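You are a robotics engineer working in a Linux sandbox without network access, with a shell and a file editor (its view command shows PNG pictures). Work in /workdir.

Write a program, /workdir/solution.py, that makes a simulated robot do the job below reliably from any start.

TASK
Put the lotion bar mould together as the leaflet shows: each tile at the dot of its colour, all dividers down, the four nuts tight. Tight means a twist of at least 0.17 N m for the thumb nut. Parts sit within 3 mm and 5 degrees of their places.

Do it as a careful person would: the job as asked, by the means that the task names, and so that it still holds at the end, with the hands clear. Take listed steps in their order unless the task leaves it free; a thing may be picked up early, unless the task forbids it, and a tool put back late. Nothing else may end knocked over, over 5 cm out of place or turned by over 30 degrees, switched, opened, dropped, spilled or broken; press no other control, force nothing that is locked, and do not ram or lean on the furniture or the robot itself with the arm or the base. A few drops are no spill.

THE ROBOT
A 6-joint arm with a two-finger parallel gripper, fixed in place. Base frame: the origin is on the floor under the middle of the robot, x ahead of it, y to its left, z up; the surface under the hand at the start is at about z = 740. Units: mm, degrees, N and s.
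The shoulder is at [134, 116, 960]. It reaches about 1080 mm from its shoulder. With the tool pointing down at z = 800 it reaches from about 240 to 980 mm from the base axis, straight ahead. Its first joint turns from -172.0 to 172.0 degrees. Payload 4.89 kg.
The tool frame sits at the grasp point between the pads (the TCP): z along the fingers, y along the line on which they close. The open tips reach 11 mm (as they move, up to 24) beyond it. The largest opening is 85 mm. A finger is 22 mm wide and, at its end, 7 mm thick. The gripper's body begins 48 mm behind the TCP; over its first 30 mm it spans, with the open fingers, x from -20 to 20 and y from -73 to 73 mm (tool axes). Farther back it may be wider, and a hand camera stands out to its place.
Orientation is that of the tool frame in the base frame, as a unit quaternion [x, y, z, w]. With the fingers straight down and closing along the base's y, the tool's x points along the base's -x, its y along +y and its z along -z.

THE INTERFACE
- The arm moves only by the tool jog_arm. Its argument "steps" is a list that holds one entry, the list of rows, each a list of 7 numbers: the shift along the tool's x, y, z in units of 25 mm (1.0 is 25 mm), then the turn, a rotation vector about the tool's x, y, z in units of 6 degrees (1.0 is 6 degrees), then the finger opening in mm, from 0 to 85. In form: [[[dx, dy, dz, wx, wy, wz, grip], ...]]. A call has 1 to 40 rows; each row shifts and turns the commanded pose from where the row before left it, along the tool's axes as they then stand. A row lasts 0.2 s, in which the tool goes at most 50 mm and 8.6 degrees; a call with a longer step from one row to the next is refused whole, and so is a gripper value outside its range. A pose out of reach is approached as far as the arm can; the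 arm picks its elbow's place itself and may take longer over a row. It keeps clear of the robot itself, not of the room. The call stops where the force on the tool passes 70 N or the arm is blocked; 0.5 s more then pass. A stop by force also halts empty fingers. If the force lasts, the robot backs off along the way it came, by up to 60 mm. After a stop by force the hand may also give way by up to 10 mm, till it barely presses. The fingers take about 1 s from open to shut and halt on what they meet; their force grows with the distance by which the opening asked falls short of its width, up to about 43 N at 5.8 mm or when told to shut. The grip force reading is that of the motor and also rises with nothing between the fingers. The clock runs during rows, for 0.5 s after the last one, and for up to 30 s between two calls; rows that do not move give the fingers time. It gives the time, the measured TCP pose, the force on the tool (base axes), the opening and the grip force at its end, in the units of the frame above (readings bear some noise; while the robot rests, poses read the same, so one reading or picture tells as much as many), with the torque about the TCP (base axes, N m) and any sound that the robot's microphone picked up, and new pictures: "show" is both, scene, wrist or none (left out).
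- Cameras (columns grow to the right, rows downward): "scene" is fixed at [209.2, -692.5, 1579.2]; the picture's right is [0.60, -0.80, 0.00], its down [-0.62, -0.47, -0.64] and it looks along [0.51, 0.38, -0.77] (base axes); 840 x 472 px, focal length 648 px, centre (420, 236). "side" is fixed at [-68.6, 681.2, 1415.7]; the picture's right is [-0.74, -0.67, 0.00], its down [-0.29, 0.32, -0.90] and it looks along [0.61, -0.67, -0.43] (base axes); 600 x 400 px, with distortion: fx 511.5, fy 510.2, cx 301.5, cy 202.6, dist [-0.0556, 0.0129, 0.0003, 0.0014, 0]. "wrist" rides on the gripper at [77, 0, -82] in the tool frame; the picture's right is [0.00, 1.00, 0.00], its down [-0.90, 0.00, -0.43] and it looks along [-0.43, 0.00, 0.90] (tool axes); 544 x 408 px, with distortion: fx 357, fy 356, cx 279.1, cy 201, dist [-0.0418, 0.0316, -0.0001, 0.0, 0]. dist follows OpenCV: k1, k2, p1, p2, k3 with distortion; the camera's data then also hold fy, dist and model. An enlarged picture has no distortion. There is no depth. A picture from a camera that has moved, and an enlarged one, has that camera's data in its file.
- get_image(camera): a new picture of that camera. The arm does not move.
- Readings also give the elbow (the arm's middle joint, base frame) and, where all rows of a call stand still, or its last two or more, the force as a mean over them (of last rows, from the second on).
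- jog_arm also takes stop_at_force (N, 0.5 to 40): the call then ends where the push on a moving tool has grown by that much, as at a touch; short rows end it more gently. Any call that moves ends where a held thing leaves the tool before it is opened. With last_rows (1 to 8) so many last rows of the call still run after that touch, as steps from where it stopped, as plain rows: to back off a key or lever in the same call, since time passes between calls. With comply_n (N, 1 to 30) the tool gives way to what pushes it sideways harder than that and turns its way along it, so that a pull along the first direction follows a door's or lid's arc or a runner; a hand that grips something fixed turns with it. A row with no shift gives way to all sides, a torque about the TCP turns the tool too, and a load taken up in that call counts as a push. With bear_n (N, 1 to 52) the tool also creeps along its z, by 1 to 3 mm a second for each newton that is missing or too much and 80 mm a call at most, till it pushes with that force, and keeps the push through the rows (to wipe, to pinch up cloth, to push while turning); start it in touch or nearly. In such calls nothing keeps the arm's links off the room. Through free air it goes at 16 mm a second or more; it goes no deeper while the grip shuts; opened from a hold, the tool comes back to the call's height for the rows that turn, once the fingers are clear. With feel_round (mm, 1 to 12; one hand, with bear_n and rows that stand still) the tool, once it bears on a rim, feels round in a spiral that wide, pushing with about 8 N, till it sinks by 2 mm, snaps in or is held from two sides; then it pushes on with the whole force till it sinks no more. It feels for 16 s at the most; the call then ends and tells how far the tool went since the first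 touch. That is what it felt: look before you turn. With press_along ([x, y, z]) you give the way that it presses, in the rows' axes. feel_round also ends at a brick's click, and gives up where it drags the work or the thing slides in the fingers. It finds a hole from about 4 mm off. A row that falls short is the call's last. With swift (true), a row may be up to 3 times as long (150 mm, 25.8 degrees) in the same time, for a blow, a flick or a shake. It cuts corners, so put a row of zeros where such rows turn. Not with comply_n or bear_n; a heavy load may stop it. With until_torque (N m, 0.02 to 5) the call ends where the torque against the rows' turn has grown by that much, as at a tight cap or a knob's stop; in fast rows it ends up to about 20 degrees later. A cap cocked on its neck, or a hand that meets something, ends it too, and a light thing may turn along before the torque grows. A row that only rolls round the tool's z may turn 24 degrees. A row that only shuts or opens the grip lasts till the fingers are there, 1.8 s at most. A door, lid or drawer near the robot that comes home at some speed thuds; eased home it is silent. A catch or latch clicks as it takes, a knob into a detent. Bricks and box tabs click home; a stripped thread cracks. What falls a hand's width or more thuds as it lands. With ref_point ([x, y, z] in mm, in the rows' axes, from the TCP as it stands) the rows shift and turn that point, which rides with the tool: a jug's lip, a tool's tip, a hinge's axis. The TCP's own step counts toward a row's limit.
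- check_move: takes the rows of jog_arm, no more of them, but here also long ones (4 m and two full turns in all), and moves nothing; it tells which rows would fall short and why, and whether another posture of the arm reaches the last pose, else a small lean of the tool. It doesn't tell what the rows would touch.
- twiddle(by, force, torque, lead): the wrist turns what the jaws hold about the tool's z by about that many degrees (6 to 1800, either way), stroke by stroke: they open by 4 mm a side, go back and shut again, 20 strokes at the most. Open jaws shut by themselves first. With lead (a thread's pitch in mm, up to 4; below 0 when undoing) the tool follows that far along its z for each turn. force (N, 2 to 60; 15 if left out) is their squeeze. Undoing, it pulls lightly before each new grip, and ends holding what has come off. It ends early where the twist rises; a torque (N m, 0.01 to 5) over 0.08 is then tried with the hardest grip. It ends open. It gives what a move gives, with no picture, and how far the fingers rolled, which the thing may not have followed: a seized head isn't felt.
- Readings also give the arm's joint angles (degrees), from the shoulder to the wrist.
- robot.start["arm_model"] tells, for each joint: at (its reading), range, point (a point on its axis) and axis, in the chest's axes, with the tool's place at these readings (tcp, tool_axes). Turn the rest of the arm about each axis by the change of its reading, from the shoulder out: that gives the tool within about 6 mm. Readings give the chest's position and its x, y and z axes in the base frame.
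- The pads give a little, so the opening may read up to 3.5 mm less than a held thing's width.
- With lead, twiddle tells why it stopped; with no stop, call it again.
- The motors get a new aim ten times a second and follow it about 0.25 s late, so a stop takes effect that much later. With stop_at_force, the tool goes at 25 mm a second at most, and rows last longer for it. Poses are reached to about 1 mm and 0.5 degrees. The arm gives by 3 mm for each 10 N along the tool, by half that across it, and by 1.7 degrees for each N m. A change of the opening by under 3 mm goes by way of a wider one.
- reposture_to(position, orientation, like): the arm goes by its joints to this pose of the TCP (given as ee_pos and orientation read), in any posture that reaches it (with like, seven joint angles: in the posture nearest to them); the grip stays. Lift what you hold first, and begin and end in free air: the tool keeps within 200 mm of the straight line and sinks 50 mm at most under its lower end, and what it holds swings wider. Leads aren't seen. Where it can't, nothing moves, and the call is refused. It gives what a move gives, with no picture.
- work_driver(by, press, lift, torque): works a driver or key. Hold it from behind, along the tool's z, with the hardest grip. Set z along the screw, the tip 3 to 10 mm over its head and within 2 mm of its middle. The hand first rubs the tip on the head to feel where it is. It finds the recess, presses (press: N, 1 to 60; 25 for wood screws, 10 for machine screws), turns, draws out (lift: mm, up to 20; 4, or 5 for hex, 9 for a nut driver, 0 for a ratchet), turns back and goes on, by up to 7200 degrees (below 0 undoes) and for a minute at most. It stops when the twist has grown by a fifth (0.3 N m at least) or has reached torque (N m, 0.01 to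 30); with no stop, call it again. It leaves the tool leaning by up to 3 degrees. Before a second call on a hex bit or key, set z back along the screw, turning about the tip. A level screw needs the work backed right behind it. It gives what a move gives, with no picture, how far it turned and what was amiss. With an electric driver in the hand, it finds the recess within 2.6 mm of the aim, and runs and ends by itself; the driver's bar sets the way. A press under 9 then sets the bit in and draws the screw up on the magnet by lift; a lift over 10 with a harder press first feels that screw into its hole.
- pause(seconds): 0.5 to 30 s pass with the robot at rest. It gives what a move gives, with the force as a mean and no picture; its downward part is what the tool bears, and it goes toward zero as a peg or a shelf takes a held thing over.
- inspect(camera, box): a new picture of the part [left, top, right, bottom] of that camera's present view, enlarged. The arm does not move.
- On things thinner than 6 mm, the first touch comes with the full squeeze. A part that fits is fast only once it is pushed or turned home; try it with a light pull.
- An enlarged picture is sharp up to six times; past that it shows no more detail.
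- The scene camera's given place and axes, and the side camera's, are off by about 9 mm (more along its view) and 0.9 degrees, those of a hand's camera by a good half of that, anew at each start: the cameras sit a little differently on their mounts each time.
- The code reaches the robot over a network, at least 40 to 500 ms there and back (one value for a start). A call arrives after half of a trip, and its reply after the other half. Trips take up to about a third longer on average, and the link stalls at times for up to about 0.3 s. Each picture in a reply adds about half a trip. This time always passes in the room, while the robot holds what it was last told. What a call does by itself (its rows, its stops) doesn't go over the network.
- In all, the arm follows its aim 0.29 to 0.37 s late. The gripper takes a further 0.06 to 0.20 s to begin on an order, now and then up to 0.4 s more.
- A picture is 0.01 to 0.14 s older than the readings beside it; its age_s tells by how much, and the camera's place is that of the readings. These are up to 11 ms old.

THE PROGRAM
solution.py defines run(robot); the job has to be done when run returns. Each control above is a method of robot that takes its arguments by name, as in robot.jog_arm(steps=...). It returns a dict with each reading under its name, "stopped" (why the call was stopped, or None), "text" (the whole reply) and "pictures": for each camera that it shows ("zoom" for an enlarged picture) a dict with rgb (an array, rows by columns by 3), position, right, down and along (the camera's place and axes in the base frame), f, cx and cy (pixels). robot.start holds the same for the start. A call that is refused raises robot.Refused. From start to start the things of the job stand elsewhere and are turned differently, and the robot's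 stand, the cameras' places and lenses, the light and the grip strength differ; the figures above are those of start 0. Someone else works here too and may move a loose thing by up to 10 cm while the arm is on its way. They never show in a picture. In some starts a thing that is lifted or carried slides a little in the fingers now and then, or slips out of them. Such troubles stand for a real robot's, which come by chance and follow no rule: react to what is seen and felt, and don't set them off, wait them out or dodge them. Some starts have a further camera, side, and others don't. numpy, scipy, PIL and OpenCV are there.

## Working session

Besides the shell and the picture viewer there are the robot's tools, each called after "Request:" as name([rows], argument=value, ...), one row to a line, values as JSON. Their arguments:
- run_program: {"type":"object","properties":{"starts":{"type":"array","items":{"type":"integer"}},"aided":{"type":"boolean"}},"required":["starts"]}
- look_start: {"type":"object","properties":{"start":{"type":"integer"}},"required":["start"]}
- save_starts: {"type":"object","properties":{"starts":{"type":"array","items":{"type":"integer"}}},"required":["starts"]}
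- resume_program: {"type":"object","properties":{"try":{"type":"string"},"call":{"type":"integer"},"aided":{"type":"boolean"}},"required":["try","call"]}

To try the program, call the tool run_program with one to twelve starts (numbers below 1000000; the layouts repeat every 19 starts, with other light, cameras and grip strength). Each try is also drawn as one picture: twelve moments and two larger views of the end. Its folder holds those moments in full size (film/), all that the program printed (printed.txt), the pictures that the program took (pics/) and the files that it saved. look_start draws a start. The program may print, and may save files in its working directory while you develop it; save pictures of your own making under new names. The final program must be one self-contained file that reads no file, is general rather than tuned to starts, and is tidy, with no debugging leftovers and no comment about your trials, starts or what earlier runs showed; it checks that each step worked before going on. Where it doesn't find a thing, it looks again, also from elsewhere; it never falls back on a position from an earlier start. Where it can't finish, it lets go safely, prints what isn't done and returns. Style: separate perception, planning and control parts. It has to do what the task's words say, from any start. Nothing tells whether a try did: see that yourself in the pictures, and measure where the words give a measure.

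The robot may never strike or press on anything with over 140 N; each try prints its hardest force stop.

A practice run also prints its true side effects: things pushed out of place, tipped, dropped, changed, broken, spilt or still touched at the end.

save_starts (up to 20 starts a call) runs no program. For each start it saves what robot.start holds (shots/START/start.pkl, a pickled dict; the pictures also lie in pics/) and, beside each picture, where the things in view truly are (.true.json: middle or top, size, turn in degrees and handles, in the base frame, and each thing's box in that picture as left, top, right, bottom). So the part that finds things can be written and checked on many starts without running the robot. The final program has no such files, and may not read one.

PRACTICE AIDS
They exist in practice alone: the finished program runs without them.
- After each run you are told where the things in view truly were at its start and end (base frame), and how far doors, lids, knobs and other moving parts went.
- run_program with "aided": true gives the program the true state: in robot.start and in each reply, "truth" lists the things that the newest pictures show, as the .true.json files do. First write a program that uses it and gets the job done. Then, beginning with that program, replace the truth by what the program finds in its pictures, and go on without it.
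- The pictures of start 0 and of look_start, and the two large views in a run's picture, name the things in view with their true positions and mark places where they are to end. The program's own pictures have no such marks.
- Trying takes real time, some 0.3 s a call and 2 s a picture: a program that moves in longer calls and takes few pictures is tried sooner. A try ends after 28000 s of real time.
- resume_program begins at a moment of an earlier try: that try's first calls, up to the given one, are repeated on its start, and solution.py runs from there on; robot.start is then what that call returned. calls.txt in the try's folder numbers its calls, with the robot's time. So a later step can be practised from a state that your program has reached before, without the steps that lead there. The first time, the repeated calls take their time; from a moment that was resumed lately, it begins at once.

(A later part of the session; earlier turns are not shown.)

```bash
cd /workdir/dev; cat src/e_control.py; sed -n 1,260p src/f_task.py
```

```text
# ======================================================================================================
# Control
# ======================================================================================================

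class Arm:
    """Moves the tool and the fingers, and keeps track of where they are."""

    def __init__(self, robot):
        self.robot, self.reply = robot, robot.start
        self.bias = np.zeros(3)         # from the tool's reading to its place by the hand camera's data
        self.aim, self.grip = self.tool, 85.0

    @property
    def tool(self):
        return pose(Rotation.from_quat(self.reply['orientation']).as_matrix(), self.reply['ee_pos'] + self.bias)

    @property
    def width(self):
        return self.reply['gripper_width']

    @property
    def laden(self):
        """Whether the fingers are shut on something."""
        return self.grip == 0 and self.width > 2.5

    def call(self, name, **arguments):
        try:
            return getattr(self.robot, name)(**arguments)
        except self.robot.Refused as refusal:
            raise Trouble(f'{name} was refused: {refusal}') from refusal

    def rows(self, poses):
        steps = [inverse(first) @ second for first, second in itertools.pairwise([self.aim, *poses])]
        return [[*map(float, step[:3, 3] / 25), *map(float, rotation_vector(step) / 6), float(self.grip)] for step in steps]

    def jog(self, poses, step=45.0, **options):
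        """Go through some poses in steps of at most a given length. Returns why that ended early, or None."""
        path = []
        for first, second in itertools.pairwise([self.aim, *poses]):
            length, degrees = difference(first, second)
            count = int(max(length / step, degrees / 8.3)) + 1
            path += [between(first, second, share) for share in np.arange(1, count + 1) / count]
        for begin in range(0, len(path), 40):
            chunk = path[begin:begin + 40]
            self.reply = self.call('jog_arm', steps=[self.rows(chunk)], **options)
            stopped = self.reply['stopped'] or ('out of reach' if 'short by' in self.reply['text'] else None)
            log('    jog', len(chunk), chunk[-1][:3, 3].round(1), 'err', (self.tool - chunk[-1])[:3, 3].round(1), round(difference(self.tool, chunk[-1])[1], 1), 'F', self.reply['wrist_force'], 'w', self.width, 't', self.reply['time_s'], options or '', (stopped or '')[:110], [line[:200] for line in self.reply['text'].split('\n') if 'sound' in line or 'short' in line or 'went' in line] or '') #dbg
            if stopped and 'as far along' in stopped and 'bear_n' not in options:
                way = unit(chunk[-1][:3, 3] - self.aim[:3, 3])
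                self.aim = shift(*way * (way @ (self.tool - self.aim)[:3, 3])) @ self.aim
                return stopped
            if stopped or 'bear_n' in options:
                self.aim = self.tool
                return stopped
            self.aim = between(chunk[-1], self.tool, 0.2)
        return None

    def move(self, poses, step=45.0):
        """Go through some poses in free air and come to rest."""
        stopped = self.jog([*poses, poses[-1]], step)
        if stopped:
            raise Trouble(f'a move ended early: {stopped}')

    def can_follow(self, poses):
        stride = max(len(poses) // 30, 1) + 1
        reply = self.call('check_move', steps=[self.rows(poses[::-stride][::-1])])
        if 'would fall short' in reply: log('    check', reply['text'][:200]) #dbg
        return 'would fall short' not in reply

    def touch(self, goal, force, step):
        """Go straight toward a pose until something is felt. Returns whether something was."""
        stopped = self.jog([goal], step, stop_at_force=force)
        if stopped and 'force' not in stopped:
            raise Trouble(f'a move ended early: {stopped}')
        return bool(stopped)

    def settle(self, goal):
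        """Come to a pose closely. The joints stick a little, so only part of each error is corrected."""
        for _ in range(3):
            self.move([shift(0, 0, 3) @ goal, goal], 5.0)
            error = self.tool[:2, 3] - goal[:2, 3]
            self.aim = between(self.aim, self.tool, 0.4)
            if np.linalg.norm(error) < 0.7:
                break

    def bear(self, force, step=(0, 0, 0), **options):
        """Push straight down with a given force, for two seconds or while making a step."""
        down = [float(value) for value in -self.tool[2, :3]]
        self.jog([shift(*np.multiply(step, share)) @ self.aim for share in np.linspace(0.1, 1, 10)], 2.0,
                 bear_n=force, press_along=down, **options)

    def set_grip(self, opening):
        self.grip = opening
        self.jog([self.aim] * 2)

    def twiddle(self, degrees, torque):
        """Turn what is between the fingers, up to a torque. Returns the twist that ended this, or 0."""
        self.reply = self.call('twiddle', by=degrees, force=15, torque=torque, lead=float(np.sign(degrees)))
        self.aim, self.grip = self.tool, self.width
        log('    twiddle', self.tool[:3, 3].round(1), 'w', self.width, 't', self.reply['time_s'], self.reply['text'].split('\n')[12:]) #dbg
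        stopped = self.reply['stopped'] or ''
        slipped = re.search(r'at about (\d+\.\d+) N m', stopped)
        return torque if 'rose to the torque' in stopped else float(slipped[1]) if slipped else 0.0

    def picture(self, zoom=1.0):
        """A picture of the middle of the hand camera's view."""
        middle = np.array([272, 204])
        frame = [*map(float, middle - middle / zoom), *map(float, middle + middle / zoom)]
        return self.call('inspect', camera='wrist', box=frame)['pictures']['zoom']

    def correct(self, tool):
        """Take over the tool's place from a picture's data."""
        change = tool[:3, 3] - self.tool[:3, 3]
        self.bias, self.aim = self.bias + change, shift(*change) @ self.aim


# ======================================================================================================
# The job
# ======================================================================================================

class Scout:
    """Takes the hand camera to where it can see, and keeps the scene up to date."""
    SURVEY = [(210, -370, -20, -15), (-90, -370, 0, 15), (-90, 0, 0, 15), (210, 0, 0, -5), (-90, 380, 0, 15), (280, 380, 10, -5)]
    CALIBRATION = [(330, 0, 10, 2.5), (240, 0, 30, 1.8), (300, 75, 15, 1.8), (240, 0, -25, 1.8), (175, 0, 5, 1.2),
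                   (300, -75, 15, 1.8), (250, -40, -15, 1.8)]

    def __init__(self, arm, planner):
        self.arm, self.planner = arm, planner
        self.mount, self.white, self.scene = CAMERA, (1, 1, 1), None
        self.visits = []        # the places that were looked at for a part without one being taken from there
        self.asides = itertools.cycle((25, -25, 0))

    def travel(self, goal, opening=None, hold=None):
        """Go to a pose by a path that is clear."""
        arm = self.arm
        if arm.laden and not hold:
            raise Trouble('the fingers are not empty')
        for legs in itertools.islice(self.planner.routes(arm.tool, goal, opening or arm.width, hold), 4):
            poses = [tool for leg in legs for tool in [*leg, leg[-1]]]
            if arm.can_follow(poses):
                arm.grip = opening or arm.grip
                arm.move(poses, 23.0 if hold else 45.0)
                return
        raise NoWay('no clear path was found')

    def snap(self, zoom=1.0):
        picture = self.arm.picture(zoom)
        view = View(picture, self.mount, self.white, self.arm.width)
        self.arm.correct(view.tool)
        keep(picture, self) #dbg
        return view

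    def view_from(self, tool, zoom=1.0):
        self.travel(tool, 85.0)
        return self.snap(zoom)

    def find_mould(self, colours=None):
        """A view of the mould, its rough pose and its dots' colours."""
        for pitch, radius, bearing in itertools.product((10, -5), (560, 440), (-20, 10, -50, 40)):
            with contextlib.suppress(NoWay):
                view = self.view_from(turn(Z, bearing) @ shift(radius, 0, 1130) @ downward(-bearing / 2, pitch))
                found = find_mould(view, TABLE_HEIGHT + 8, colours)
                if found:
                    return view, *found
        raise Trouble('the mould base was not found')

    def survey_views(self, mould, aside=0.0):
        views = []
        for x, y, yaw, pitch in self.SURVEY:
            tools = [looking_at(mould[:3, 3] + (x, y, 0), 480, yaw + aside, pitch - less, 0.0) for less in range(0, 30, 3)]
            tool = next((tool for tool in tools if self.planner.free(Room(self.scene), tool, 85)), None)
            with contextlib.suppress(NoWay):
                views += [] if tool is None else [self.view_from(tool)]
        return views

    def explore(self):
        """Find the mould, measure the camera's mount on it, and take stock of the table."""
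        view, mould, colours = self.find_mould()
        self.white = white_of(view, mould)
        views = self.survey_views(mould)
        self.scene = self.planner.scene = Scene(Table(views, mould), mould, colours)
        close = []
        for distance, yaw, pitch, zoom in self.CALIBRATION:
            tool = looking_at(apply(mould, DOTS[2]), distance, heading(mould[:3, 0]) + yaw, pitch, 0.0)
            if self.planner.free(Room(self.scene), tool, 85):
                with contextlib.suppress(NoWay):
                    close.append(self.view_from(tool, zoom))
        self.mount, self.scene.mould, misfit = calibrate(close, mould, colours)
        log('calibrated', len(close), self.scene.mould[:3, 3].round(2), round(heading(self.scene.mould[:3, 0]), 2), round(misfit, 3), colours) #dbg
        if misfit > 0.6:
            raise Trouble('the hand camera could not be calibrated')
        for view in views:
            view.adjust(self.mount, self.white)
        self.scene.table = Table(views, self.scene.mould)
        self.scene.update(views)

    def refind_mould(self):
        scene = self.scene
        _, frame, _ = self.find_mould(scene.colours)
        scene.move_mould(frame @ shift(0, 0, scene.mould[2, 3] - frame[2, 3]))
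        views = self.look_at(apply(scene.mould, DOTS[2]), 260)
        for _ in range(2):
            scene.track(views)
        scene.update(views)

    def look_at(self, place, distance, aside=0.0):
        """Two views of a place, from different sides."""
        for more, farther in ((0, 0), (30, 40), (-30, 80)):
            with contextlib.suppress(NoWay):
                return [self.view_from(tool) for tool in self.planner.stereo(place, distance + farther, aside + more)]
        raise NoWay('there is no room to look at a part')

    def look_at_mould(self, offset, distance, aside=0.0):
        """Two views of a place in the mould's frame. The mould is sought anew if it has been moved."""
        views = self.look_at(apply(self.scene.mould, offset), distance, aside)
        if self.scene.track(views):
            return views
        self.refind_mould()
        return self.look_at(apply(self.scene.mould, offset), distance, aside)

    def doubts(self, part):
        """How often a part's place has been visited in vain."""
        return sum(np.linalg.norm(part.place - place) < 25 for place in self.visits)

    def trust(self, part):
        self.visits = [place for place in self.visits if np.linalg.norm(part.place - place) >= 25]

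    def examine(self, part):
        """Measure a part from close by. Returns whether it was made out well enough to be taken."""
        doubts = self.doubts(part)
        self.visits.append(part.place)
        try:
            views = self.look_at(part.place, 210 + part.kind.shape.radius, (0, 25, -25, 60, -60)[doubts % 5])
        except NoWay:
            return False
        return self.scene.review(views, part) and part.sureness > 0.55 - 0.08 * doubts

    def candidates(self, seat, doubts=np.inf):
        """The loose parts for a seat that are doubted no more than so often, the most promising first."""
        place = apply(self.scene.mould, seat.frame[:3, 3])
        return sorted((part for part in self.scene.loose(seat.kind, seat.colour) if self.doubts(part) <= doubts),
                      key=lambda part: np.linalg.norm(part.place - place) + 300 * self.doubts(part))

    def search(self, seat):
        """Look for a missing part over the whole table, then closely at the mould and at what is unexplained."""
        scene, aside = self.scene, next(self.asides)
        scene.puzzles = []
        scene.update(self.survey_views(scene.mould, aside))
        puzzles = sorted((puzzle for puzzle in scene.puzzles if puzzle[1] == seat.colour), key=lambda puzzle: -puzzle[0])
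        for place in [scene.mould[:3, 3]] + [place for _, _, place in puzzles[:3]]:
            with contextlib.suppress(NoWay):
                if not self.candidates(seat, 1):
                    scene.update(self.look_at(place, 300, aside), seat.colour)

    def locate(self, seat):
        """A loose part for a seat, measured from close by."""
        for _ in range(2):
            if not self.candidates(seat, 2):
                self.search(seat)
            for _ in range(3):
                for part in self.candidates(seat)[:1]:
                    if self.examine(part):
                        return part
        raise Trouble(f'no {seat.colour} {seat.kind.name} was found')

    def check(self, seat, part):
        """Whether a part is seen from close by to sit in its seat."""
        for aside in (0, 30):
            part.frame = self.scene.mould @ seat.frame
            views = self.look_at_mould(seat.frame[:3, 3], 210 + part.kind.shape.radius, aside)
            part.frame, part.seated = self.scene.seating(views, part, seat.frame)
            if part.seated:
                break
        return part.seated

    def audit(self, seats):
        """Look over some filled seats again, and free those whose parts no longer sit in them."""
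        views = self.look_at_mould(np.zeros(3), 330)
        for seat in seats:
            if not self.scene.seating(views, seat.part, seat.frame)[1] and not self.check(seat, seat.part):
                seat.part = None


class Assembler:
    """Takes the parts to their seats, one after the other."""
    ATTEMPTS = 10
    TORQUE = 0.25       # N m asked for; where the fingers slip sooner, anything well over 0.17 will do
    THREAD = 6.4        # how far above its seat a nut meets the thread
    PROBES = [(0, 0, 0), (0, 0, 0), (1, 0, 0), (-1, 0, 0), (0, 1, 0), (0, -1, 0), (0, 0, 0.5), (0, 0, -0.5)]

    def __init__(self, robot):
        self.arm = Arm(robot)
        self.planner = Planner(Kinematics(robot.start))
        self.scout = Scout(self.arm, self.planner)
        self.seats, self.hold = [], None
        self.jostled = False    # whether the mould may have been moved since it was last seen

    @property
    def scene(self):
        return self.scout.scene

    def assemble(self):
        self.scout.explore()
        self.seats = leaflet_steps(self.scene.colours)
        for kinds in ([TILE], [WALL], [DIVIDER], [DIVIDER, NUT]):
            self.complete([seat for seat in self.seats if seat.kind in kinds])

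    def complete(self, seats):
        """Do one step of the leaflet, and see that all of it still holds before the next one."""
        for _ in range(3):
            for seat in seats:
                if not seat.part:
                    self.persist(f'fitting the {seat.name}', self.fill, seat)
            self.persist('looking the mould over', self.scout.audit, seats)
            if all(seat.part for seat in seats):
                return
        raise Trouble(f'the {seats[-1].kind.name}s do not stay in place')

    def persist(self, name, action, subject):
        """Try an action until it works, getting the hand empty and clear after each setback."""
        for attempt in range(self.ATTEMPTS):
            log('==', name, attempt) #dbg
            try:
                if self.jostled:
                    self.scout.look_at_mould(DOTS[2], 280)
                    self.jostled = False
                action(subject)
                return
            except SETBACKS as setback:
                print(f'While {name}: {setback}.')
                log('!!', setback if isinstance(setback, Trouble) else traceback.format_exc()) #dbg
                with contextlib.suppress(*SETBACKS):
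                    self.recover()
        raise Trouble(f'{name} failed {self.ATTEMPTS} times')

    def fill(self, seat):
        self.clear_mould(seat)
        part = self.fetch(seat)
        self.jostled = True
        if self.hold:
            self.insert(seat)
        if seat.kind is NUT:
            self.tighten(seat, part)
        self.let_go()
        seated, self.jostled = self.scout.check(seat, part), False
        if not seated:
            raise Trouble('it does not sit right')
        seat.part = part

    def goal_of(self, seat):
        """Where a part is to be let go. A divider follows the grooves as the walls stand."""
        frame = self.scene.mould @ seat.frame
        if seat.kind is DIVIDER:
            walls = [other.part.frame for other in self.seats if other.kind is WALL]
            far, near = (min(apply(wall, [(x, 5, 0) for x in GROOVES]), key=lambda groove: np.linalg.norm(groove - frame[:3, 3]))
                         for wall in walls)
            frame = shift(*(far + near)[:2] / 2, frame[2, 3]) @ turn(Z, heading(far - near))
        return shift(0, 0, self.THREAD * (seat.kind is NUT)) @ frame

    def clear_mould(self, seat):
        """Take away loose parts of other sorts that lie on the mould."""
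        for part in self.scene.loose():
            if (part.kind, part.colour) != (seat.kind, seat.colour) and self.scene.on_plate(part.place):
                self.put_aside(part)

    def put_aside(self, part):
        if part in self.scene.parts and self.scout.examine(part):
            transfer = next(self.planner.removals(part), None)
            if transfer:
                self.pick(transfer)
                self.set_down(transfer.goal)

    def make_room(self, part):
        """Turn a hemmed-in part square, slide it to a roomier place, or take a loose neighbour away."""
```

```bash
cd /workdir/dev; sed -n 260,500p src/f_task.py
```

```text
        """Turn a hemmed-in part square, slide it to a roomier place, or take a loose neighbour away."""
        arm, planner, neighbours = self.arm, self.planner, self.planner.neighbours(part)
        squeeze = next(planner.removals(part, SQUEEZES[part.kind]), None) if part.kind in SQUEEZES else None
        drag = next(planner.drags(part), None)
        log('  room', bool(squeeze), drag and (drag[0][:3, 3].round(1), drag[1].round(1)), len(neighbours)) #dbg
        if neighbours and (not drag or self.scout.doubts(part) % 2 == 0):
            self.put_aside(neighbours[0])
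        elif squeeze:
            self.pick(squeeze)
            self.set_down(squeeze.goal)
        elif drag:
            tool, step = drag
            self.scout.travel(shift(0, 0, 30) @ tool, 1.0)
            arm.settle(shift(0, 0, 25) @ tool)
            if not arm.touch(shift(0, 0, -20) @ arm.aim, 5, 4.0) and arm.touch(shift(0, 0, -10) @ arm.aim, 3, 1.0):
                arm.bear(4, step)
                part.frame = shift(*step) @ part.frame

    def fetch(self, seat):
        """Bring a part over a seat, held so that it can be fitted. It is set down and taken anew on the way if need be.

        A nut that is on its stud already is left there.
        """
        for _ in range(5):
            part = self.scout.locate(seat)
            goal = self.goal_of(seat)
            if part.kind is NUT and np.linalg.norm(part.place[:2] - goal[:2, 3]) < 3 and part.frame[2, 2] > 0.98:
                return part
            transfer = next(self.planner.transfers(part, [goal]), None)
            if transfer:
                self.pick(transfer)
                self.carry(transfer.goal, seat.kind.entry + 18)
                return part
            tilt, turns, _ = part.kind.rest_of(part.frame)
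            transfer = next(self.planner.detours(part, goal, 2 if tilt > 20 else turns), None)
            if not transfer:
                self.make_room(part)
                raise Trouble('there is no way to take hold of it')
            self.pick(transfer)
            self.set_down(transfer.goal)
        raise Trouble('it could not be turned upright')

    def pick(self, transfer):
        arm, hold, part = self.arm, transfer.hold, transfer.hold.part
        back = shift(0, 0, -self.planner.APPROACH)
        log('  pick', part.place.round(1), 'w', hold.width, transfer.opening, inverse(hold.frame)[:3, 3].round(1), 'lean', round(angle(hold.tool_for(part.frame)[:3, 2], -Z)), 'to', transfer.goal[:3, 3].round()) #dbg
        self.scout.travel(hold.tool_for(part.frame) @ back, transfer.opening)
        frame, confirmed = fit_edges([self.scout.snap()], part.kind.shape, part.colour, part.frame,
                                     [1.5, 1.5, 0.2, 0.1, 0.1, 2], self.scene.screens_near(part.frame, part))
        log('  before', (frame - part.frame)[:3, 3].round(2), rotation_vector(frame @ inverse(part.frame)).round(2), round(confirmed, 2)) #dbg
        if confirmed < 0.3 or np.linalg.norm(frame[:3, 3] - part.place) > 3:
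            raise Trouble('it is no longer where it was seen')
        part.frame = frame if part.kind is not NUT else pose(part.frame[:3, :3], frame[:3, 3])
        tool = hold.tool_for(part.frame)
        arm.aim = between(arm.aim, arm.tool, 0.5)
        if arm.touch(tool @ shift(0, 0, -35), 8, 5.0) or arm.touch(tool, 8, 4.0):
            raise Trouble('the fingers met something on the way to it')
        arm.set_grip(0.0)
        if not -4 < arm.width - hold.width < 2 or arm.width < 2.5:
            raise Trouble('the fingers did not shut on it as planned')
        error = apply(inverse(arm.tool), tool[:3, 3])
        hold.frame = shift(error[0], 0, error[2]) @ hold.frame
        self.hold = hold
        self.lift(16 + part.kind.entry * self.scene.on_plate(part.place), 4 + 2 * self.scout.doubts(part))
        self.scout.trust(part)

    def lift(self, height, force):
        """Raise the held part. One that is stuck is let go, so that it takes nothing along."""
        start = self.arm.aim
        if self.arm.touch(shift(0, 0, height) @ start, force, 4.0):
            self.arm.touch(start, 4, 2.0)
            self.let_go()
            self.jostled = True
            raise Trouble('it does not come free')

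    def still_held(self):
        return self.arm.laden and self.arm.width > self.hold.width - 5

    def carry(self, goal, height):
        """Bring the held part to some height over a pose."""
        self.scout.travel(shift(0, 0, height) @ self.hold.tool_for(goal), hold=self.hold)
        if not self.still_held():
            raise Trouble('it slipped out of the fingers')

    def measure_hold(self):
        """Take a picture and see in it how the part sits in the fingers."""
        hold, view = self.hold, self.scout.snap()
        frame, confirmed = fit_in_hand(view, hold.part, hold.frame)
        if confirmed < 0.3:
            raise Trouble('it was not made out in the fingers')
        hold.frame = frame
        hold.part.frame = view.tool @ frame
        return view

    def aim_at(self, seat):
        """The tool pose that puts the held part in its seat, by one picture of the part and the mould."""
        scene, hold = self.scene, self.hold
        view = self.measure_hold()
        if not scene.track([view]):
            raise Trouble('the mould is no longer where it was')
        for wall in [other.part for other in self.seats if other.kind is WALL and seat.kind is DIVIDER]:
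            frame, confirmed = fit_edges([view], WALL.shape, wall.colour, wall.frame, [0.5, 0.5, 0.01, 0.01, 0.01, 0.2],
                                         scene.screens_near(wall.frame, wall), (1.0, 0.6, 0.4, 0.3))
            log('  wall', (frame - wall.frame)[:3, 3].round(2), rotation_vector(frame @ inverse(wall.frame)).round(2), round(confirmed, 2)) #dbg
            wall.frame = frame if confirmed > 0.4 else wall.frame
        tool = hold.tool_for(seat.kind.nearest(self.goal_of(seat), hold.part.frame))
        if not self.planner.opening_for(Room(scene, hold.part), hold, tool, self.planner.RELEASE):
            raise Trouble('it has shifted too far in the fingers')
        return tool

    def insert(self, seat):
        """Lower the held part into its seat, feeling for the way in where it catches."""
        arm, kind = self.arm, seat.kind

        def within(height):
            if not self.still_held():
                raise Trouble('it slipped out of the fingers')
            log('  left', round(arm.tool[2, 3] - tool[2, 3], 2), (arm.tool - tool)[:2, 3].round(2)) #dbg
            return arm.tool[2, 3] - tool[2, 3] < height

        for _ in range(2):
            tool = self.aim_at(seat)
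            above = shift(0, 0, kind.entry + 3) @ tool
            if not arm.touch(above, 6, 3.0):
                arm.settle(above)
            for remedy in ({'feel_round': 3}, {'comply_n': 2}, None) if kind is not WALL or self.thread(above) else ():
                arm.touch(shift(0, 0, tool[2, 3] - arm.aim[2, 3] - 5) @ arm.aim, 6, 2.0)
                if within(min(kind.leeway, 8) if remedy else kind.leeway):
                    return
                if remedy:
                    arm.bear(8, **remedy)
                    if within(2):
                        return
            self.draw_out(seat)
        raise Trouble('it does not go in')

    def thread(self, above):
        """Get a wall onto both studs. A push on only one would tilt and jam it, so it is tried here and there, lightly."""
        arm, middle = self.arm, shift(*(above @ self.hold.frame)[:3, 3])
        for x, y, yaw in self.PROBES:
            if x or y or yaw or arm.aim[2, 3] < above[2, 3] - 1:
                arm.move([shift(0, 0, above[2, 3] - arm.aim[2, 3]) @ arm.aim], 5.0)
                arm.settle(shift(x, y, 0) @ middle @ turn(Z, yaw) @ inverse(middle) @ above)
            if not arm.touch(shift(0, 0, -9) @ arm.aim, 3, 1.0):
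                return True
            log('  probe', x, y, yaw, (arm.tool - above)[:3, 3].round(2)) #dbg
        return False

    def draw_out(self, seat):
        """Take the held part back up from its seat. If it has tilted in the fingers, it is first set straight."""
        self.measure_hold()
        frame, goal = self.hold.part.frame, self.goal_of(seat)
        straight = seat.kind.nearest(goal, frame)
        tilt = angle(frame[:3, 2], straight[:3, 2])
        if seat.kind is WALL and tilt > 1:
            rise = seat.kind.shape.radius * np.radians(tilt)
            self.arm.touch(self.hold.tool_for(pose(straight[:3, :3], frame[:3, 3] + rise * Z)), 10, 1.0)
        self.lift(self.hold.tool_for(straight)[2, 3] + seat.kind.entry + 18 - self.arm.aim[2, 3], 7)

    def tighten(self, seat, nut):
        """Spin a nut down its stud until the twist rises."""
        arm = self.arm
        deepest = apply(self.scene.mould, seat.frame[:3, 3]) + (4 + tip_reach(NUT.grips[0].width)) * Z
        if self.hold and angle(arm.tool[:3, 2], -Z) > 3:
            self.let_go()
        if not self.hold:
            above = shift(*deepest + 35 * Z) @ downward(heading(deepest))
            self.scout.travel(above, 40.0)
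            arm.settle(above)
            if arm.touch(shift(0, 0, -32) @ above, 8, 4.0):
                raise Trouble('the fingers met something on the way to it')
        self.hold, nut.frame = None, self.goal_of(seat)
        for enough in (0.2, 0.2, 0.2, 0.2, 0.19, 0.18):
            torque = arm.twiddle(1800, self.TORQUE)
            if torque >= enough:
                return
            if 'nothing' in arm.reply['text']:
                raise Trouble('the nut came off its stud')
            upright = swing(arm.tool[:3, 2], -Z) @ arm.tool
            arm.move([pose(upright[:3, :3], deepest if torque else deepest + 2 * Z)])
        raise Trouble('the nut does not get tight')

    def set_down(self, goal):
        arm, hold = self.arm, self.hold
        self.carry(goal, 32)
        self.measure_hold()
        tool = hold.tool_for(goal)
        if not arm.touch(shift(0, 0, 12) @ tool, 3, 3.0):
            arm.touch(shift(0, 0, -8) @ tool, 3, 1.0)
        self.let_go()

    def let_go(self):
        """Open the fingers a little and draw them back."""
        arm = self.arm
        if self.hold:
            self.hold.part.frame = arm.tool @ self.hold.frame
        if arm.laden:
            arm.set_grip(min(arm.width + 2 * self.planner.RELEASE[0] + 0.5, 85.0))
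        self.hold = None
        arm.touch(arm.aim @ shift(0, 0, -self.planner.APPROACH), 20, 5.0)

    def recover(self):
        """Get the hand empty and clear after a step that went wrong."""
        arm, hold, scene = self.arm, self.hold, self.scene
        if not hold:
            self.let_go()
            return
        with contextlib.suppress(*SETBACKS, StopIteration):
            if self.still_held():
                self.set_down(next(self.planner.set_downs(hold)))
                return
        if arm.laden:
            with contextlib.suppress(*SETBACKS, StopIteration):
                place = next(self.planner.clearings(hold.part, Z))[0][:3, 3]
                self.scout.travel(pose(arm.tool[:3, :3], (*place[:2], max(arm.tool[2, 3], 860))), hold=hold)
            arm.touch(shift(0, 0, TABLE_HEIGHT - arm.aim[2, 3]) @ arm.aim, 3, 2.5)
        self.hold, place = None, arm.tool[:3, 3] * [1, 1, 0] + TABLE_HEIGHT * Z
        scene.parts.remove(hold.part)
        self.let_go()
        scene.update(self.scout.look_at(place, 380), hold.part.colour)

    def withdraw(self):
        """Leave the hand empty and well clear of the mould."""
        if self.arm.laden:
            self.recover()
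        if self.scene:
            self.scout.travel(turn(Z, heading(self.scene.mould[:3, 3])) @ shift(480, 0, 1050) @ downward(0), 85.0)


def run(robot):
    assembler = Assembler(robot)
    try:
        assembler.assemble()
    except SETBACKS as setback:
        print(f'Stopped: {setback}.')
    with contextlib.suppress(*SETBACKS):
        assembler.withdraw()
    undone = [seat.name for seat in assembler.seats if not seat.part] if assembler.seats else ['all parts']
    print(f'Not fitted: {", ".join(undone)}.' if undone else 'The mould is assembled.')
```

```bash
cd /workdir/dev; cat src/c2_fit.py src/c4_scene.py
```

```text
def visible_edges(view, shape, frame, screens):
    """Indices of the shape's edge points that show in a view, and which of them lie on its outline.

    `screens` are pairs of solids and their pose that may stand in the way.
    """
    eye = apply(inverse(frame), view.eye)
    facing = np.einsum('nki,ni->nk', shape.normals, unit(eye - shape.points))
    outline = (facing > 0).sum(1) == 1
    shown = outline | (shape.sharp & (facing.min(1) > 0.08))
    shown &= view.contains(view.project(apply(frame, shape.points)), 4)
    indices = np.nonzero(shown)[0]
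    for solid in shape.solids if len(shape.solids) > 1 else []:
        indices = indices[~solid.hides(shape.points[indices], eye, -0.05)]
    for solids, place, margin in screens:
        local, eye = apply(inverse(place) @ frame, shape.points), apply(inverse(place), view.eye)
        for solid in solids:
            indices = indices[~solid.hides(local[indices], eye, margin)]
    return indices, outline[indices]


def edge_offsets(view, shape, frame, indices, outline, colour, reach):
    """For each edge point: pixel, outward normal, pixels per mm, and offset and strength of the picture's edge."""
    points = apply(frame, shape.points[indices])
    pixels = view.project(points)
    tangents = unit(view.project(points + 0.1 * shape.tangents[indices] @ frame[:3, :3].T) - pixels)
    normals = tangents[:, ::-1] * [1, -1]
    outward = view.project(points + 0.1 * shape.normals[indices].sum(1) @ frame[:3, :3].T) - pixels
    normals *= np.where(np.sum(outward * normals, 1) < 0, -1, 1)[:, None]
    scales = view.focal / apply(inverse(view.camera), points)[:, 2]
    sigma = np.maximum(reach * scales, 1.0)[:, None]
    steps = np.arange(-np.ceil(2.5 * sigma.max() + 3), np.ceil(2.5 * sigma.max() + 3.1), 0.5)
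    lines = pixels[:, None] + steps[:, None] * normals[:, None]
    spread = np.clip(0.6 * scales, 1, 3)[:, None, None] * tangents[:, None]
    profiles = np.mean([view.sample(view.rgb, lines + k * spread) for k in (-1, -0.5, 0, 0.5, 1)], 0)
    slope = np.linalg.norm(np.gradient(profiles, 0.5, axis=1), axis=2)
    strength = np.tanh(slope / (0.06 * profiles.max(2) + 0.006))
    peak = (slope > np.roll(slope, 1, 1)) & (slope >= np.roll(slope, -1, 1))
    peak &= slope > 0.5 * ndimage.maximum_filter1d(slope, 13, axis=1)
    likeness = view.sample(view.likeness(colour), lines)
    inside, outside = np.roll(likeness, 5, 1), np.roll(likeness, -5, 1)
    fitting = (0.3 + inside) * np.where(outline[:, None], 1.3 - 0.8 * outside, 0.3 + outside)
    merit = peak * strength * fitting * np.exp(-0.5 * (steps / sigma) ** 2)
    best, rows = merit[:, 1:-1].argmax(1) + 1, np.arange(len(points))
    before, at, after = (slope[rows, best + k] for k in (-1, 0, 1))
    offsets = steps[best] + 0.5 * np.clip(0.5 * (before - after) / np.minimum(before - 2 * at + after, -1e-9), -1, 1)
    return pixels, normals, scales, offsets, strength[rows, best] * (merit[rows, best] > 0.01)


def fit_edges(views, shape, colour, frame, slack, screens=(), reaches=(2.5, 1.5, 1.0, 0.6, 0.4, 0.3), axes=None):
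    """Move a pose until the shape's edges lie on those of the pictures.

    `slack` is how far the pose is expected to be off, as a shift and a turn along `axes` (by default the base's).
    Returns the pose and the share of its visible edges that the pictures confirm.
    """
    pivot = pose(None if axes is None else axes[:3, :3], frame[:3, 3])
    rest, values, confirmed = inverse(pivot) @ frame, np.zeros(6), 0.0
    stiffness = 1 / np.square(np.maximum(slack, 1e-3))
    for reach in (*reaches, reaches[-1]):
        frame, blocks = pivot @ twist(values) @ rest, []
        for view in views:
            indices, outline = visible_edges(view, shape, frame, [view.fingers(), *screens])
            if len(indices) < 3:
                continue
            pixels, normals, scales, offsets, strength = edge_offsets(view, shape, frame, indices, outline, colour, reach)
            moved = [view.project(apply(pivot @ twist(values + step) @ rest, shape.points[indices])) - pixels
                     for step in 0.01 * np.eye(6)]
            jacobian = np.einsum('kni,ni->nk', moved, normals) / 0.01 / scales[:, None]
            blocks.append((jacobian, offsets / scales, strength, np.hypot(0.15, 0.5 / scales)))
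        if not blocks:
            return frame, 0.0
        jacobian, offsets, strength, noise = (np.concatenate(column) for column in zip(*blocks))
        step = np.zeros(6)
        for width in (1.5, 1.0, 0.7, 0.5, 0.5):
            misfit = offsets - jacobian @ step
            weights = 0.1 * strength / noise ** 2 / (1 + (misfit / np.maximum(width * reach, noise)) ** 2) ** 2
            step = np.linalg.solve(jacobian.T @ (jacobian * weights[:, None]) + np.diag(stiffness),
                                   jacobian.T @ (weights * offsets) - stiffness * values)
        values += step
        confirmed = np.mean(strength * np.exp(-0.5 * ((offsets - jacobian @ step) / (1.5 * noise)) ** 2))
    return pivot @ twist(values) @ rest, confirmed


def fit_in_hand(view, part, expected, screens=()):
    """The pose of a held part in the tool's frame, and how sure that is. It can only slide and turn between the pads."""
    shape = part.kind.shape

    def fit(start, slack, reaches):
        frame, confirmed = fit_edges([view], shape, part.colour, view.tool @ start, slack, screens, reaches, view.tool)
        return inverse(view.tool) @ frame, confirmed

    firm = fit(expected, [1.0, 0.5, 0.4, 0.3, 0.8, 0.3], (1.5, 1.0, 0.6, 0.4, 0.3))
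    if np.ptp(apply(expected, shape.corners)[:, 1]) < 8:
        log('  in hand', 'thin', (firm[0][:3, 3] - expected[:3, 3]).round(2), rotation_vector(firm[0] @ inverse(expected)).round(2), round(firm[1], 2)) #dbg
        return firm     # seen edge on, a thin part shows nothing of a slide
    starts = [expected]
    if firm[1] < 0.55:
        starts += [shift(x, 0, z) @ turn(Y, pitch) @ expected
                   for x, z, pitch in itertools.product((0, -5, 5), (0, 5, 10), (0, -12, 12))]
    slid = max((fit(start, [4, 0.5, 4, 0.5, 6, 0.5], (2.5, 1.5, 1.0, 0.6, 0.4, 0.3)) for start in starts),
               key=lambda result: result[1])
    for name, result in (('firm', firm), ('slid', slid)): log('  in hand', name, (result[0][:3, 3] - expected[:3, 3]).round(2), rotation_vector(result[0] @ inverse(expected)).round(2), round(result[1], 2)) #dbg
    strayed = abs(firm[0][0, 3] - expected[0, 3]) > 1.0
    return slid if slid[1] > firm[1] + (-0.03 if strayed else 0.1) else firm


class Matcher:
    """Slides a shape's silhouettes over maps of colour evidence, for all places near a given one at once."""
    SIZE = 96

    def __init__(self, views, evidence, shape, near):
        self.shape, self.near, self.step = shape, near, shape.radius / 16
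        across = np.linspace(-1, 1, 27) * (0.7 * shape.radius + 12)
        self.heights = np.arange(TABLE_HEIGHT + 2, TABLE_HEIGHT + shape.radius + 66, 3.0)
        self.places = np.stack(np.meshgrid(near[0] + across, near[1] + across, self.heights, indexing='ij'), -1)
        self.windows = []
        for view, image in zip(views, evidence):
            zoom = 1 / (self.step * view.scale(near))
            origin = view.project(near) * zoom - self.SIZE // 2
            warp = np.float32([[zoom, 0, -origin[0]], [0, zoom, -origin[1]]])
            window = cv2.warpAffine(cv2.GaussianBlur(image, (0, 0), 0.4 / zoom), warp, (self.SIZE,) * 2)
            pixels = np.float32(view.project(self.places) * zoom - origin - 21).reshape(len(across), -1, 2)
            self.windows.append((view, zoom, cv2.dft(window), pixels))

    def scores(self, rotation):
        """The area of evidence under the silhouette, summed over the views, at each place."""
        total = 0
        for view, zoom, spectrum, pixels in self.windows:
            stamp, middle = np.zeros((129, 129), np.float32), view.project(self.near)
            for solid in self.shape.solids if len(self.shape.solids) < 3 else [self.shape.hull]:
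                fill(stamp, 3 * zoom * (view.project(apply(rotation, solid.corners) + self.near) - middle) + 64)
            stamp = np.pad(cv2.resize(stamp, (43, 43), interpolation=cv2.INTER_AREA), (0, self.SIZE - 43))
            product = cv2.mulSpectrums(spectrum, cv2.dft(stamp), 0, conjB=True)
            sums = cv2.idft(product, flags=cv2.DFT_SCALE | cv2.DFT_REAL_OUTPUT)[:self.SIZE - 42, :self.SIZE - 42]
            total = total + cv2.remap(sums, pixels, None, cv2.INTER_LINEAR)
        return total.reshape(self.places.shape[:3]) * self.step ** 2

    def best(self, rotations, levels, count):
        """The best few poses, with some liking for those that stand on the given levels."""
        found = []
        for rotation in rotations:
            bottoms = np.float32(self.heights + self.shape.bottom(rotation))
            liking = (1 - 0.012 * np.abs(bottoms - levels).clip(0, 15)) * (bottoms > TABLE_HEIGHT - 2)
            scores = self.scores(rotation) * liking
            index = np.unravel_index(scores.argmax(), scores.shape)
            found.append((scores[index], shift(*self.places[index]) @ rotation))
        return sorted(found, key=lambda entry: -entry[0])[:count]


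def surest(parts):
    return max(parts, key=lambda part: part.sureness)


def right_way_round(views, kind, frame):
    """Of the two poses that a tile's or a wall's outline allows, the one with its hollows where they show dark."""
    normal, flip, *rows = HOLLOWS[kind]

    def vote(view, side):
        inside, beside = (view.sample(view.rgb, view.project(apply(side, row))).mean((1, 2)) + 0.01 for row in rows)
        facing = max(unit(view.eye - side[:3, 3]) @ side[:3, :3] @ normal, 0)
        return (np.median(np.log(beside / inside)).clip(-0.05, 0.3) - 0.12) * facing ** 2

    kept, flipped = (sum(vote(view, side) for view in views) for side in (frame, frame @ flip))
    log('  stamp', round(kept, 2), round(flipped, 2)) #dbg
    return frame @ flip if flipped > kept + 0.01 else frame


class Scene:
    """What is known of the things on the table."""

    def __init__(self, table, mould, colours):
        self.table, self.mould, self.colours = table, mould, colours
        self.parts, self.racks = [], []
        self.puzzles = []       # sureness, colour and place of patches in which no part was made out

    def screens(self, part=None):
        """Whatever may hide a part."""
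        others = [([other.kind.shape.hull], other.frame, 0.3) for other in self.parts if other is not part]
        return others + [(RACK, rack, 0.5) for rack in self.racks]

    def screens_near(self, frame, part=None, radius=130):
        return [screen for screen in self.screens(part)
                if screen[0][0].distance(apply(inverse(screen[1]), frame[:3, 3])) < radius]

    def on_plate(self, points):
        return PLATE.distance(apply(inverse(self.mould), points) * [1, 1, 0] - Z) < 0

    def level(self, points):
        return np.where(self.on_plate(points), self.mould[2, 3], self.table.level(points))

    def evidence(self, view, colour, part=None):
        """From -1 to 1, whether each pixel belongs to a part of this colour other than those known already."""
        image = 2 * view.likeness(colour) - 1
        same, others = np.zeros((2, *image.shape), bool)
        for other in self.parts:
            if other is not part and other.colour == colour:
                same |= view.cover(other.kind.shape.solids, other.frame, 2)
            elif other is not part:
                others |= view.cover(other.kind.shape.solids, other.frame)
        metal = view.cover([PLATE], self.mould, 3) & ~others | view.cover(FITTINGS, self.mould, 3)
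        if colour == 'yellow':
            glare = view.value > 0.8
            ringed = view.closing(np.uint8(image > 0), 24) > 0
            image[glare & (view.saturation < 0.3) & (image < 0.2) & ~metal] = 0.2
            image[glare & ringed & (np.abs(view.hue - 60) < 20)] = 1
        if colour == 'white':
            shaded = (view.likeness('shaded') + view.likeness('wood') * view.dim).clip(0, 1) * ~others
            image = np.maximum(image, 1.25 * shaded - 1)
            same |= metal & (image > 0)
        elif colour in self.colours:
            same |= view.cover([DOT], self.mould @ shift(*DOTS[self.colours.index(colour)]), 2)
        for rack in self.racks:
            others |= view.cover(RACK, rack)
        unknown = same | others & (image < 0) | ~view.clear | self.table.barred(view)
        return np.where(unknown, 0, image).astype(np.float32)

    @staticmethod
    def support(views, evidence, shape, frame):
        """Areas under a shape's silhouettes: the evidence, its sign's balance, what could be judged, and the whole."""
        total = np.zeros(4)
        for view, image in zip(views, evidence):
            values = image[view.cover(shape.solids, frame)]
            whole = cv2.contourArea(cv2.convexHull(np.float32(view.project(apply(frame, shape.corners)))))
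            areas = values.sum(), (2 * values).clip(-1, 1).sum(), np.count_nonzero(values), whole
            total += np.array(areas) / view.scale(frame[:3, 3]) ** 2
        return total

    def recognise(self, views, colour, near, known=None, tumbled=False):
        """The part of this colour that best explains the pictures near a place, or None.

        `known` is what was thought to be there. Unless `tumbled`, the part is taken to lie on one of its faces.
        """
        views = [view for view in views if view.contains(view.project(near), -20)]
        evidence = [self.evidence(view, colour, known) for view in views]
        guesses = []
        for kind in self.wanted(colour) if views else []:
            matcher = Matcher(views, evidence, kind.shape, near)
            levels = np.float32(self.level(matcher.places[:, :, :1]))
            groups = [(rotations, 2) for rotations in kind.orientations] + [(ANY_ROTATION, 8)] * tumbled
            guesses += [(score, kind, frame) for rotations, count in groups
                        for score, frame in matcher.best(rotations, levels, count)]
        most = max([score for score, _, _ in guesses], default=0)
        if most <= 0:
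            return None
        screens, tilt = self.screens_near(shift(*near), known), 8 if tumbled else 2.5

        def fitted(kind, frame, slack, reaches=(2.5, 1.5, 1.0, 0.6, 0.4)):
            racked = [(RACK, frame, 0.5)] if kind is DIVIDER and self.in_rack(frame) else []
            frame, confirmed = fit_edges(views, kind.shape, colour, frame, slack, screens + racked, reaches)
            area, agreeing, judged, _ = self.support(views, evidence, kind.shape, frame)
            sureness = confirmed * np.clip(area / most, 0, 1) * np.clip(0.3 + agreeing / max(judged, 1), 0, 1)
            log('     ', kind.name, frame[:3, 3].round(1), np.round([*kind.rest_of(frame)[:2], confirmed, area / most, agreeing / max(judged, 1)], 2)) if VERBOSE else 0 #dbg
            return Part(kind, colour, frame, sureness=sureness * 0.9 ** bool(kind.rest_of(frame)[1] and kind is not TILE))

        def refine(kind, frame):
            fit = fitted(kind, frame, [8, 8, 4, tilt, tilt, 8], (max(2.5, kind.shape.radius / 20), 2.5, 1.5, 1.0, 0.6, 0.4))
            return fitted(kind, fit.frame, [4, 4, 5, 10, 10, 3]) if kind is TILE and not tumbled else fit

        found = [refine(kind, frame) for score, kind, frame in guesses if score > 0.6 * most]
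        best = surest(found + ([refine(known.kind, known.frame)] if known else []))
        if tumbled:
            best = surest([refine(best.kind, best.frame @ turn(Z, flip) @ shift(slide, 0, 0))
                           for flip in (0, 180) for slide in (0, -7, 7, -14, 14)] + [best])
        level = self.settled(best.kind, best.frame)
        if level is not best.frame:
            best = surest([best, fitted(best.kind, level, [2, 2, 0.5, 0.1, 0.1, 2], (1.5, 1.0, 0.6, 0.4))])
            best.frame = self.settled(best.kind, best.frame)
        if best.kind in HOLLOWS:
            best.frame = right_way_round(views, best.kind, best.frame)
        return best

    def identify(self, views, colour, near, known=None):
        """Like `recognise`, but it tries all poses where none of rest fits well."""
        found = self.recognise(views, colour, near, known)
        if found and found.sureness < 0.7:
            tumbled = self.recognise(views, colour, near, known, True)
            log('  tumbled', round(found.sureness, 2), round(tumbled.sureness, 2)) #dbg
            return tumbled if tumbled.sureness > found.sureness + 0.04 else found
        return found

    def settled(self, kind, frame):
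        """A pose laid exactly on the table or mat, if it is nearly so; else the pose itself."""
        tilt, _, up = kind.rest_of(frame)
        level = self.level(apply(frame, 0.7 * kind.shape.corners)).max()
        depths = kind.shape.corners @ up
        heights = apply(frame, kind.shape.corners[depths < depths.min() + 0.3])[:, 2] - level
        if tilt > 6 or tilt > 0.8 and np.ptp(heights) > 2.5 or abs(heights.min()) > 2.5:
            return frame
        return rest_on(kind.shape, swing(frame[:3, :3] @ up, Z) @ pose(frame[:3, :3]), *frame[:2, 3], level)

    def wanted(self, colour):
        """The kinds of part of a colour that are not all in the mould yet."""
        seated = [part.kind for part in self.parts if part.seated and part.colour == colour]
        return [kind for kind in COLOURS[colour] if seated.count(kind) < kind.count]

    def loose(self, kind=None, colour=None):
        return [part for part in self.parts if not part.seated and kind in (None, part.kind) and colour in (None, part.colour)]

    def in_rack(self, frame):
        """A divider that stands upright on a mat stands in a rack."""
        return frame[2, 2] > 0.95 and self.table.level(frame[:3, 3]) > TABLE_HEIGHT

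    def note_rack(self, part):
        if part.kind is DIVIDER and self.in_rack(part.frame) and part.frame[2, 2] > 0.98:
            self.racks = [rack for rack in self.racks if np.linalg.norm(rack[:3, 3] - part.place) > 25] + [part.frame]

    def still_there(self, views, part):
        """Whether the pictures show a part where it is thought to be; None if they cannot tell."""
        evidence = [self.evidence(view, part.colour, part) for view in views]
        area, _, judged, whole = self.support(views, evidence, part.kind.shape, part.frame)
        return None if judged < 0.4 * whole / len(views) else area > 0.15 * judged

    def strays(self, views, colour):
        """The place of every patch of a colour that no known part explains, the best seen first."""
        patches = []
        for view in views:
            width = np.clip(view.pixels_for(8 if colour == 'brown' else 2.5), 2, 12)
            mask = cv2.morphologyEx(np.uint8(self.evidence(view, colour) > 0.3), cv2.MORPH_OPEN, np.ones((width, width)))
            for pixels in blobs(mask, 40):
                place = view.on_level(pixels.mean(0), TABLE_HEIGHT + 25)
                area = len(pixels) / view.scale(place) ** 2
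                if (500 if colour == 'brown' else 130) < area < 16000 and self.table.open_at(place):
                    cut = not view.contains(pixels, 4).all()
                    patches.append((angle(view.eye - place, Z) + 40 * cut, place))
        return [place for _, place in sorted(patches, key=lambda patch: patch[0])]

    def update(self, views, sought=None):
        """Forget the loose parts that have gone from their places, and take up those that show anew.

        Parts of the `sought` colour are looked for in all poses.
        """
        self.parts = [part for part in self.parts if part.seated or self.still_there(views, part) is not False]
        for colour in filter(self.wanted, COLOURS):
            barren = []
            for _ in range(12):
                places = [place for place in self.strays(views, colour)
                          if all(np.linalg.norm(place - other) > 20 for other in barren)]
                if not places:
                    break
                part = (self.identify if colour == sought else self.recognise)(views, colour, places[0])
                log('found', colour, places[0].round(), part and (part.kind.name, part.place.round(), round(part.sureness, 2))) #dbg
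                if part and part.sureness > 0.25 and self.table.open_at(part.place):
                    self.parts.append(part)
                    self.note_rack(part)
                else:
                    barren.append(places[0])
                    self.puzzles.append((part.sureness if part else 0, colour, places[0]))
        self.cull()

    def cull(self):
        """Where more parts of a sort are known than the mould takes, forget the doubtful ones."""
        for part in sorted(self.loose(), key=lambda part: part.sureness):
            sort = [other for other in self.parts if (other.kind, other.colour) == (part.kind, part.colour)]
            twice = sum(np.linalg.norm(other.place - part.place) < 5 for other in self.parts) > 1
            if len(sort) > part.kind.count and (part.sureness < 0.55 or twice):
                self.parts.remove(part)
                self.puzzles.append((part.sureness, part.colour, part.place))

    def review(self, views, target):
        """Measure a part and its neighbours anew in close views. Returns whether the part was found again."""
        near = target.place
        for part in sorted(self.loose(), key=lambda part: part is target):
            corners = apply(part.frame, part.kind.shape.corners)
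            whole = all(view.contains(view.project(corners)).all() for view in views)
            if part is not target and not (whole and np.linalg.norm(part.place - near) < 70 + part.kind.shape.radius):
                continue
            found = (self.identify if part is target else self.recognise)(views, part.colour, part.place, part)
            log('  review', part is target, part.colour, part.place.round(1), found and (found.kind.name, found.place.round(1), np.round(found.kind.rest_of(found.frame)[:2], 1)), found and round(found.sureness, 2)) #dbg
            if found and found.sureness > 0.3 and found.kind is part.kind:
                part.frame, part.sureness = found.frame, found.sureness
                self.note_rack(part)
            elif part is target:
                self.parts.remove(part)
        self.update(views)
        return target in self.parts and np.linalg.norm(target.place - near) < 25

    def seating(self, views, part, seat):
        """A part's pose near a seat, which is given in the mould's frame, and whether it sits in that seat."""
        due = self.mould @ seat
        starts = [due, due @ turn(Z, 180)] if part.kind is WALL else [due]
        fits = [fit_edges(views, part.kind.shape, part.colour, start, [2, 2, 3, 2, 2, 2], self.screens_near(due, part))
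                for start in starts]
        frame, confirmed = max(fits, key=lambda fit: fit[1])
        length, degrees = difference(due, frame)
        log('  check', part.colour, part.kind.name, (inverse(self.mould) @ frame - seat)[:3, 3].round(2), rotation_vector(frame @ inverse(due)).round(2), *[round(fit[1], 2) for fit in fits]) #dbg
        return frame, confirmed > 0.4 and length < 2.7 and degrees < 4 and frame[2, 3] - due[2, 3] < 2

    def track(self, views):
        """Correct the mould's pose by its dots. Returns False if they are not where they ought to show."""
        pairs, missed = [], 0
        for view in views:
            found, screens = dot_pixels(view, self.mould, self.colours), [view.fingers(), *self.screens()]
            for index, dot in enumerate(DOTS):
                rim = apply(self.mould, DOT.corners + dot + 0.3 * Z)
                if not view.contains(view.project(rim)).all() or any(
                        solid.hides(apply(inverse(frame), rim), apply(inverse(frame), view.eye), margin).any()
                        for solids, frame, margin in screens for solid in solids):
                    continue
                missed += index not in found
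                if index in found:
                    pairs.append((dot, apply(inverse(self.mould), view.on_level(found[index], self.mould[2, 3]))))
        if not pairs:
            log('  track none', missed) #dbg
            return missed < 3
        model, seen = np.moveaxis(pairs, 1, 0)
        yaw = -np.degrees(np.polyfit(model[:, 1], seen[:, 0], 1)[0]) if np.ptp(model[:, 1]) > 2.5 * PITCH else 0
        rotation = turn(Z, yaw * (abs(yaw) > 0.5 or len(pairs) > 7))
        offset = np.median(seen - apply(rotation, model), 0)
        log('  track', len(pairs), missed, offset[:2].round(2), round(yaw, 2), np.ptp(seen - model, axis=0)[:2].round(2)) #dbg
        if missed > max(len(pairs), 2) or np.ptp(seen - apply(rotation, model), axis=0).max() > 2.5:
            return False
        if len(pairs) > 1 or np.linalg.norm(offset) < 1:
            self.move_mould(self.mould @ shift(*offset) @ rotation)
        return True

    def move_mould(self, frame):
        """Move the mould with the parts in it. If it was far off, what was seen on it meanwhile is forgotten."""
        far = np.abs(apply(frame, PLATE.corners) - apply(self.mould, PLATE.corners)).max() > 5
        for part in self.parts:
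            part.frame = frame @ inverse(self.mould) @ part.frame if part.seated else part.frame
        self.mould = frame
        self.parts = [part for part in self.parts if part.seated or not (far and self.on_plate(part.place))]
```

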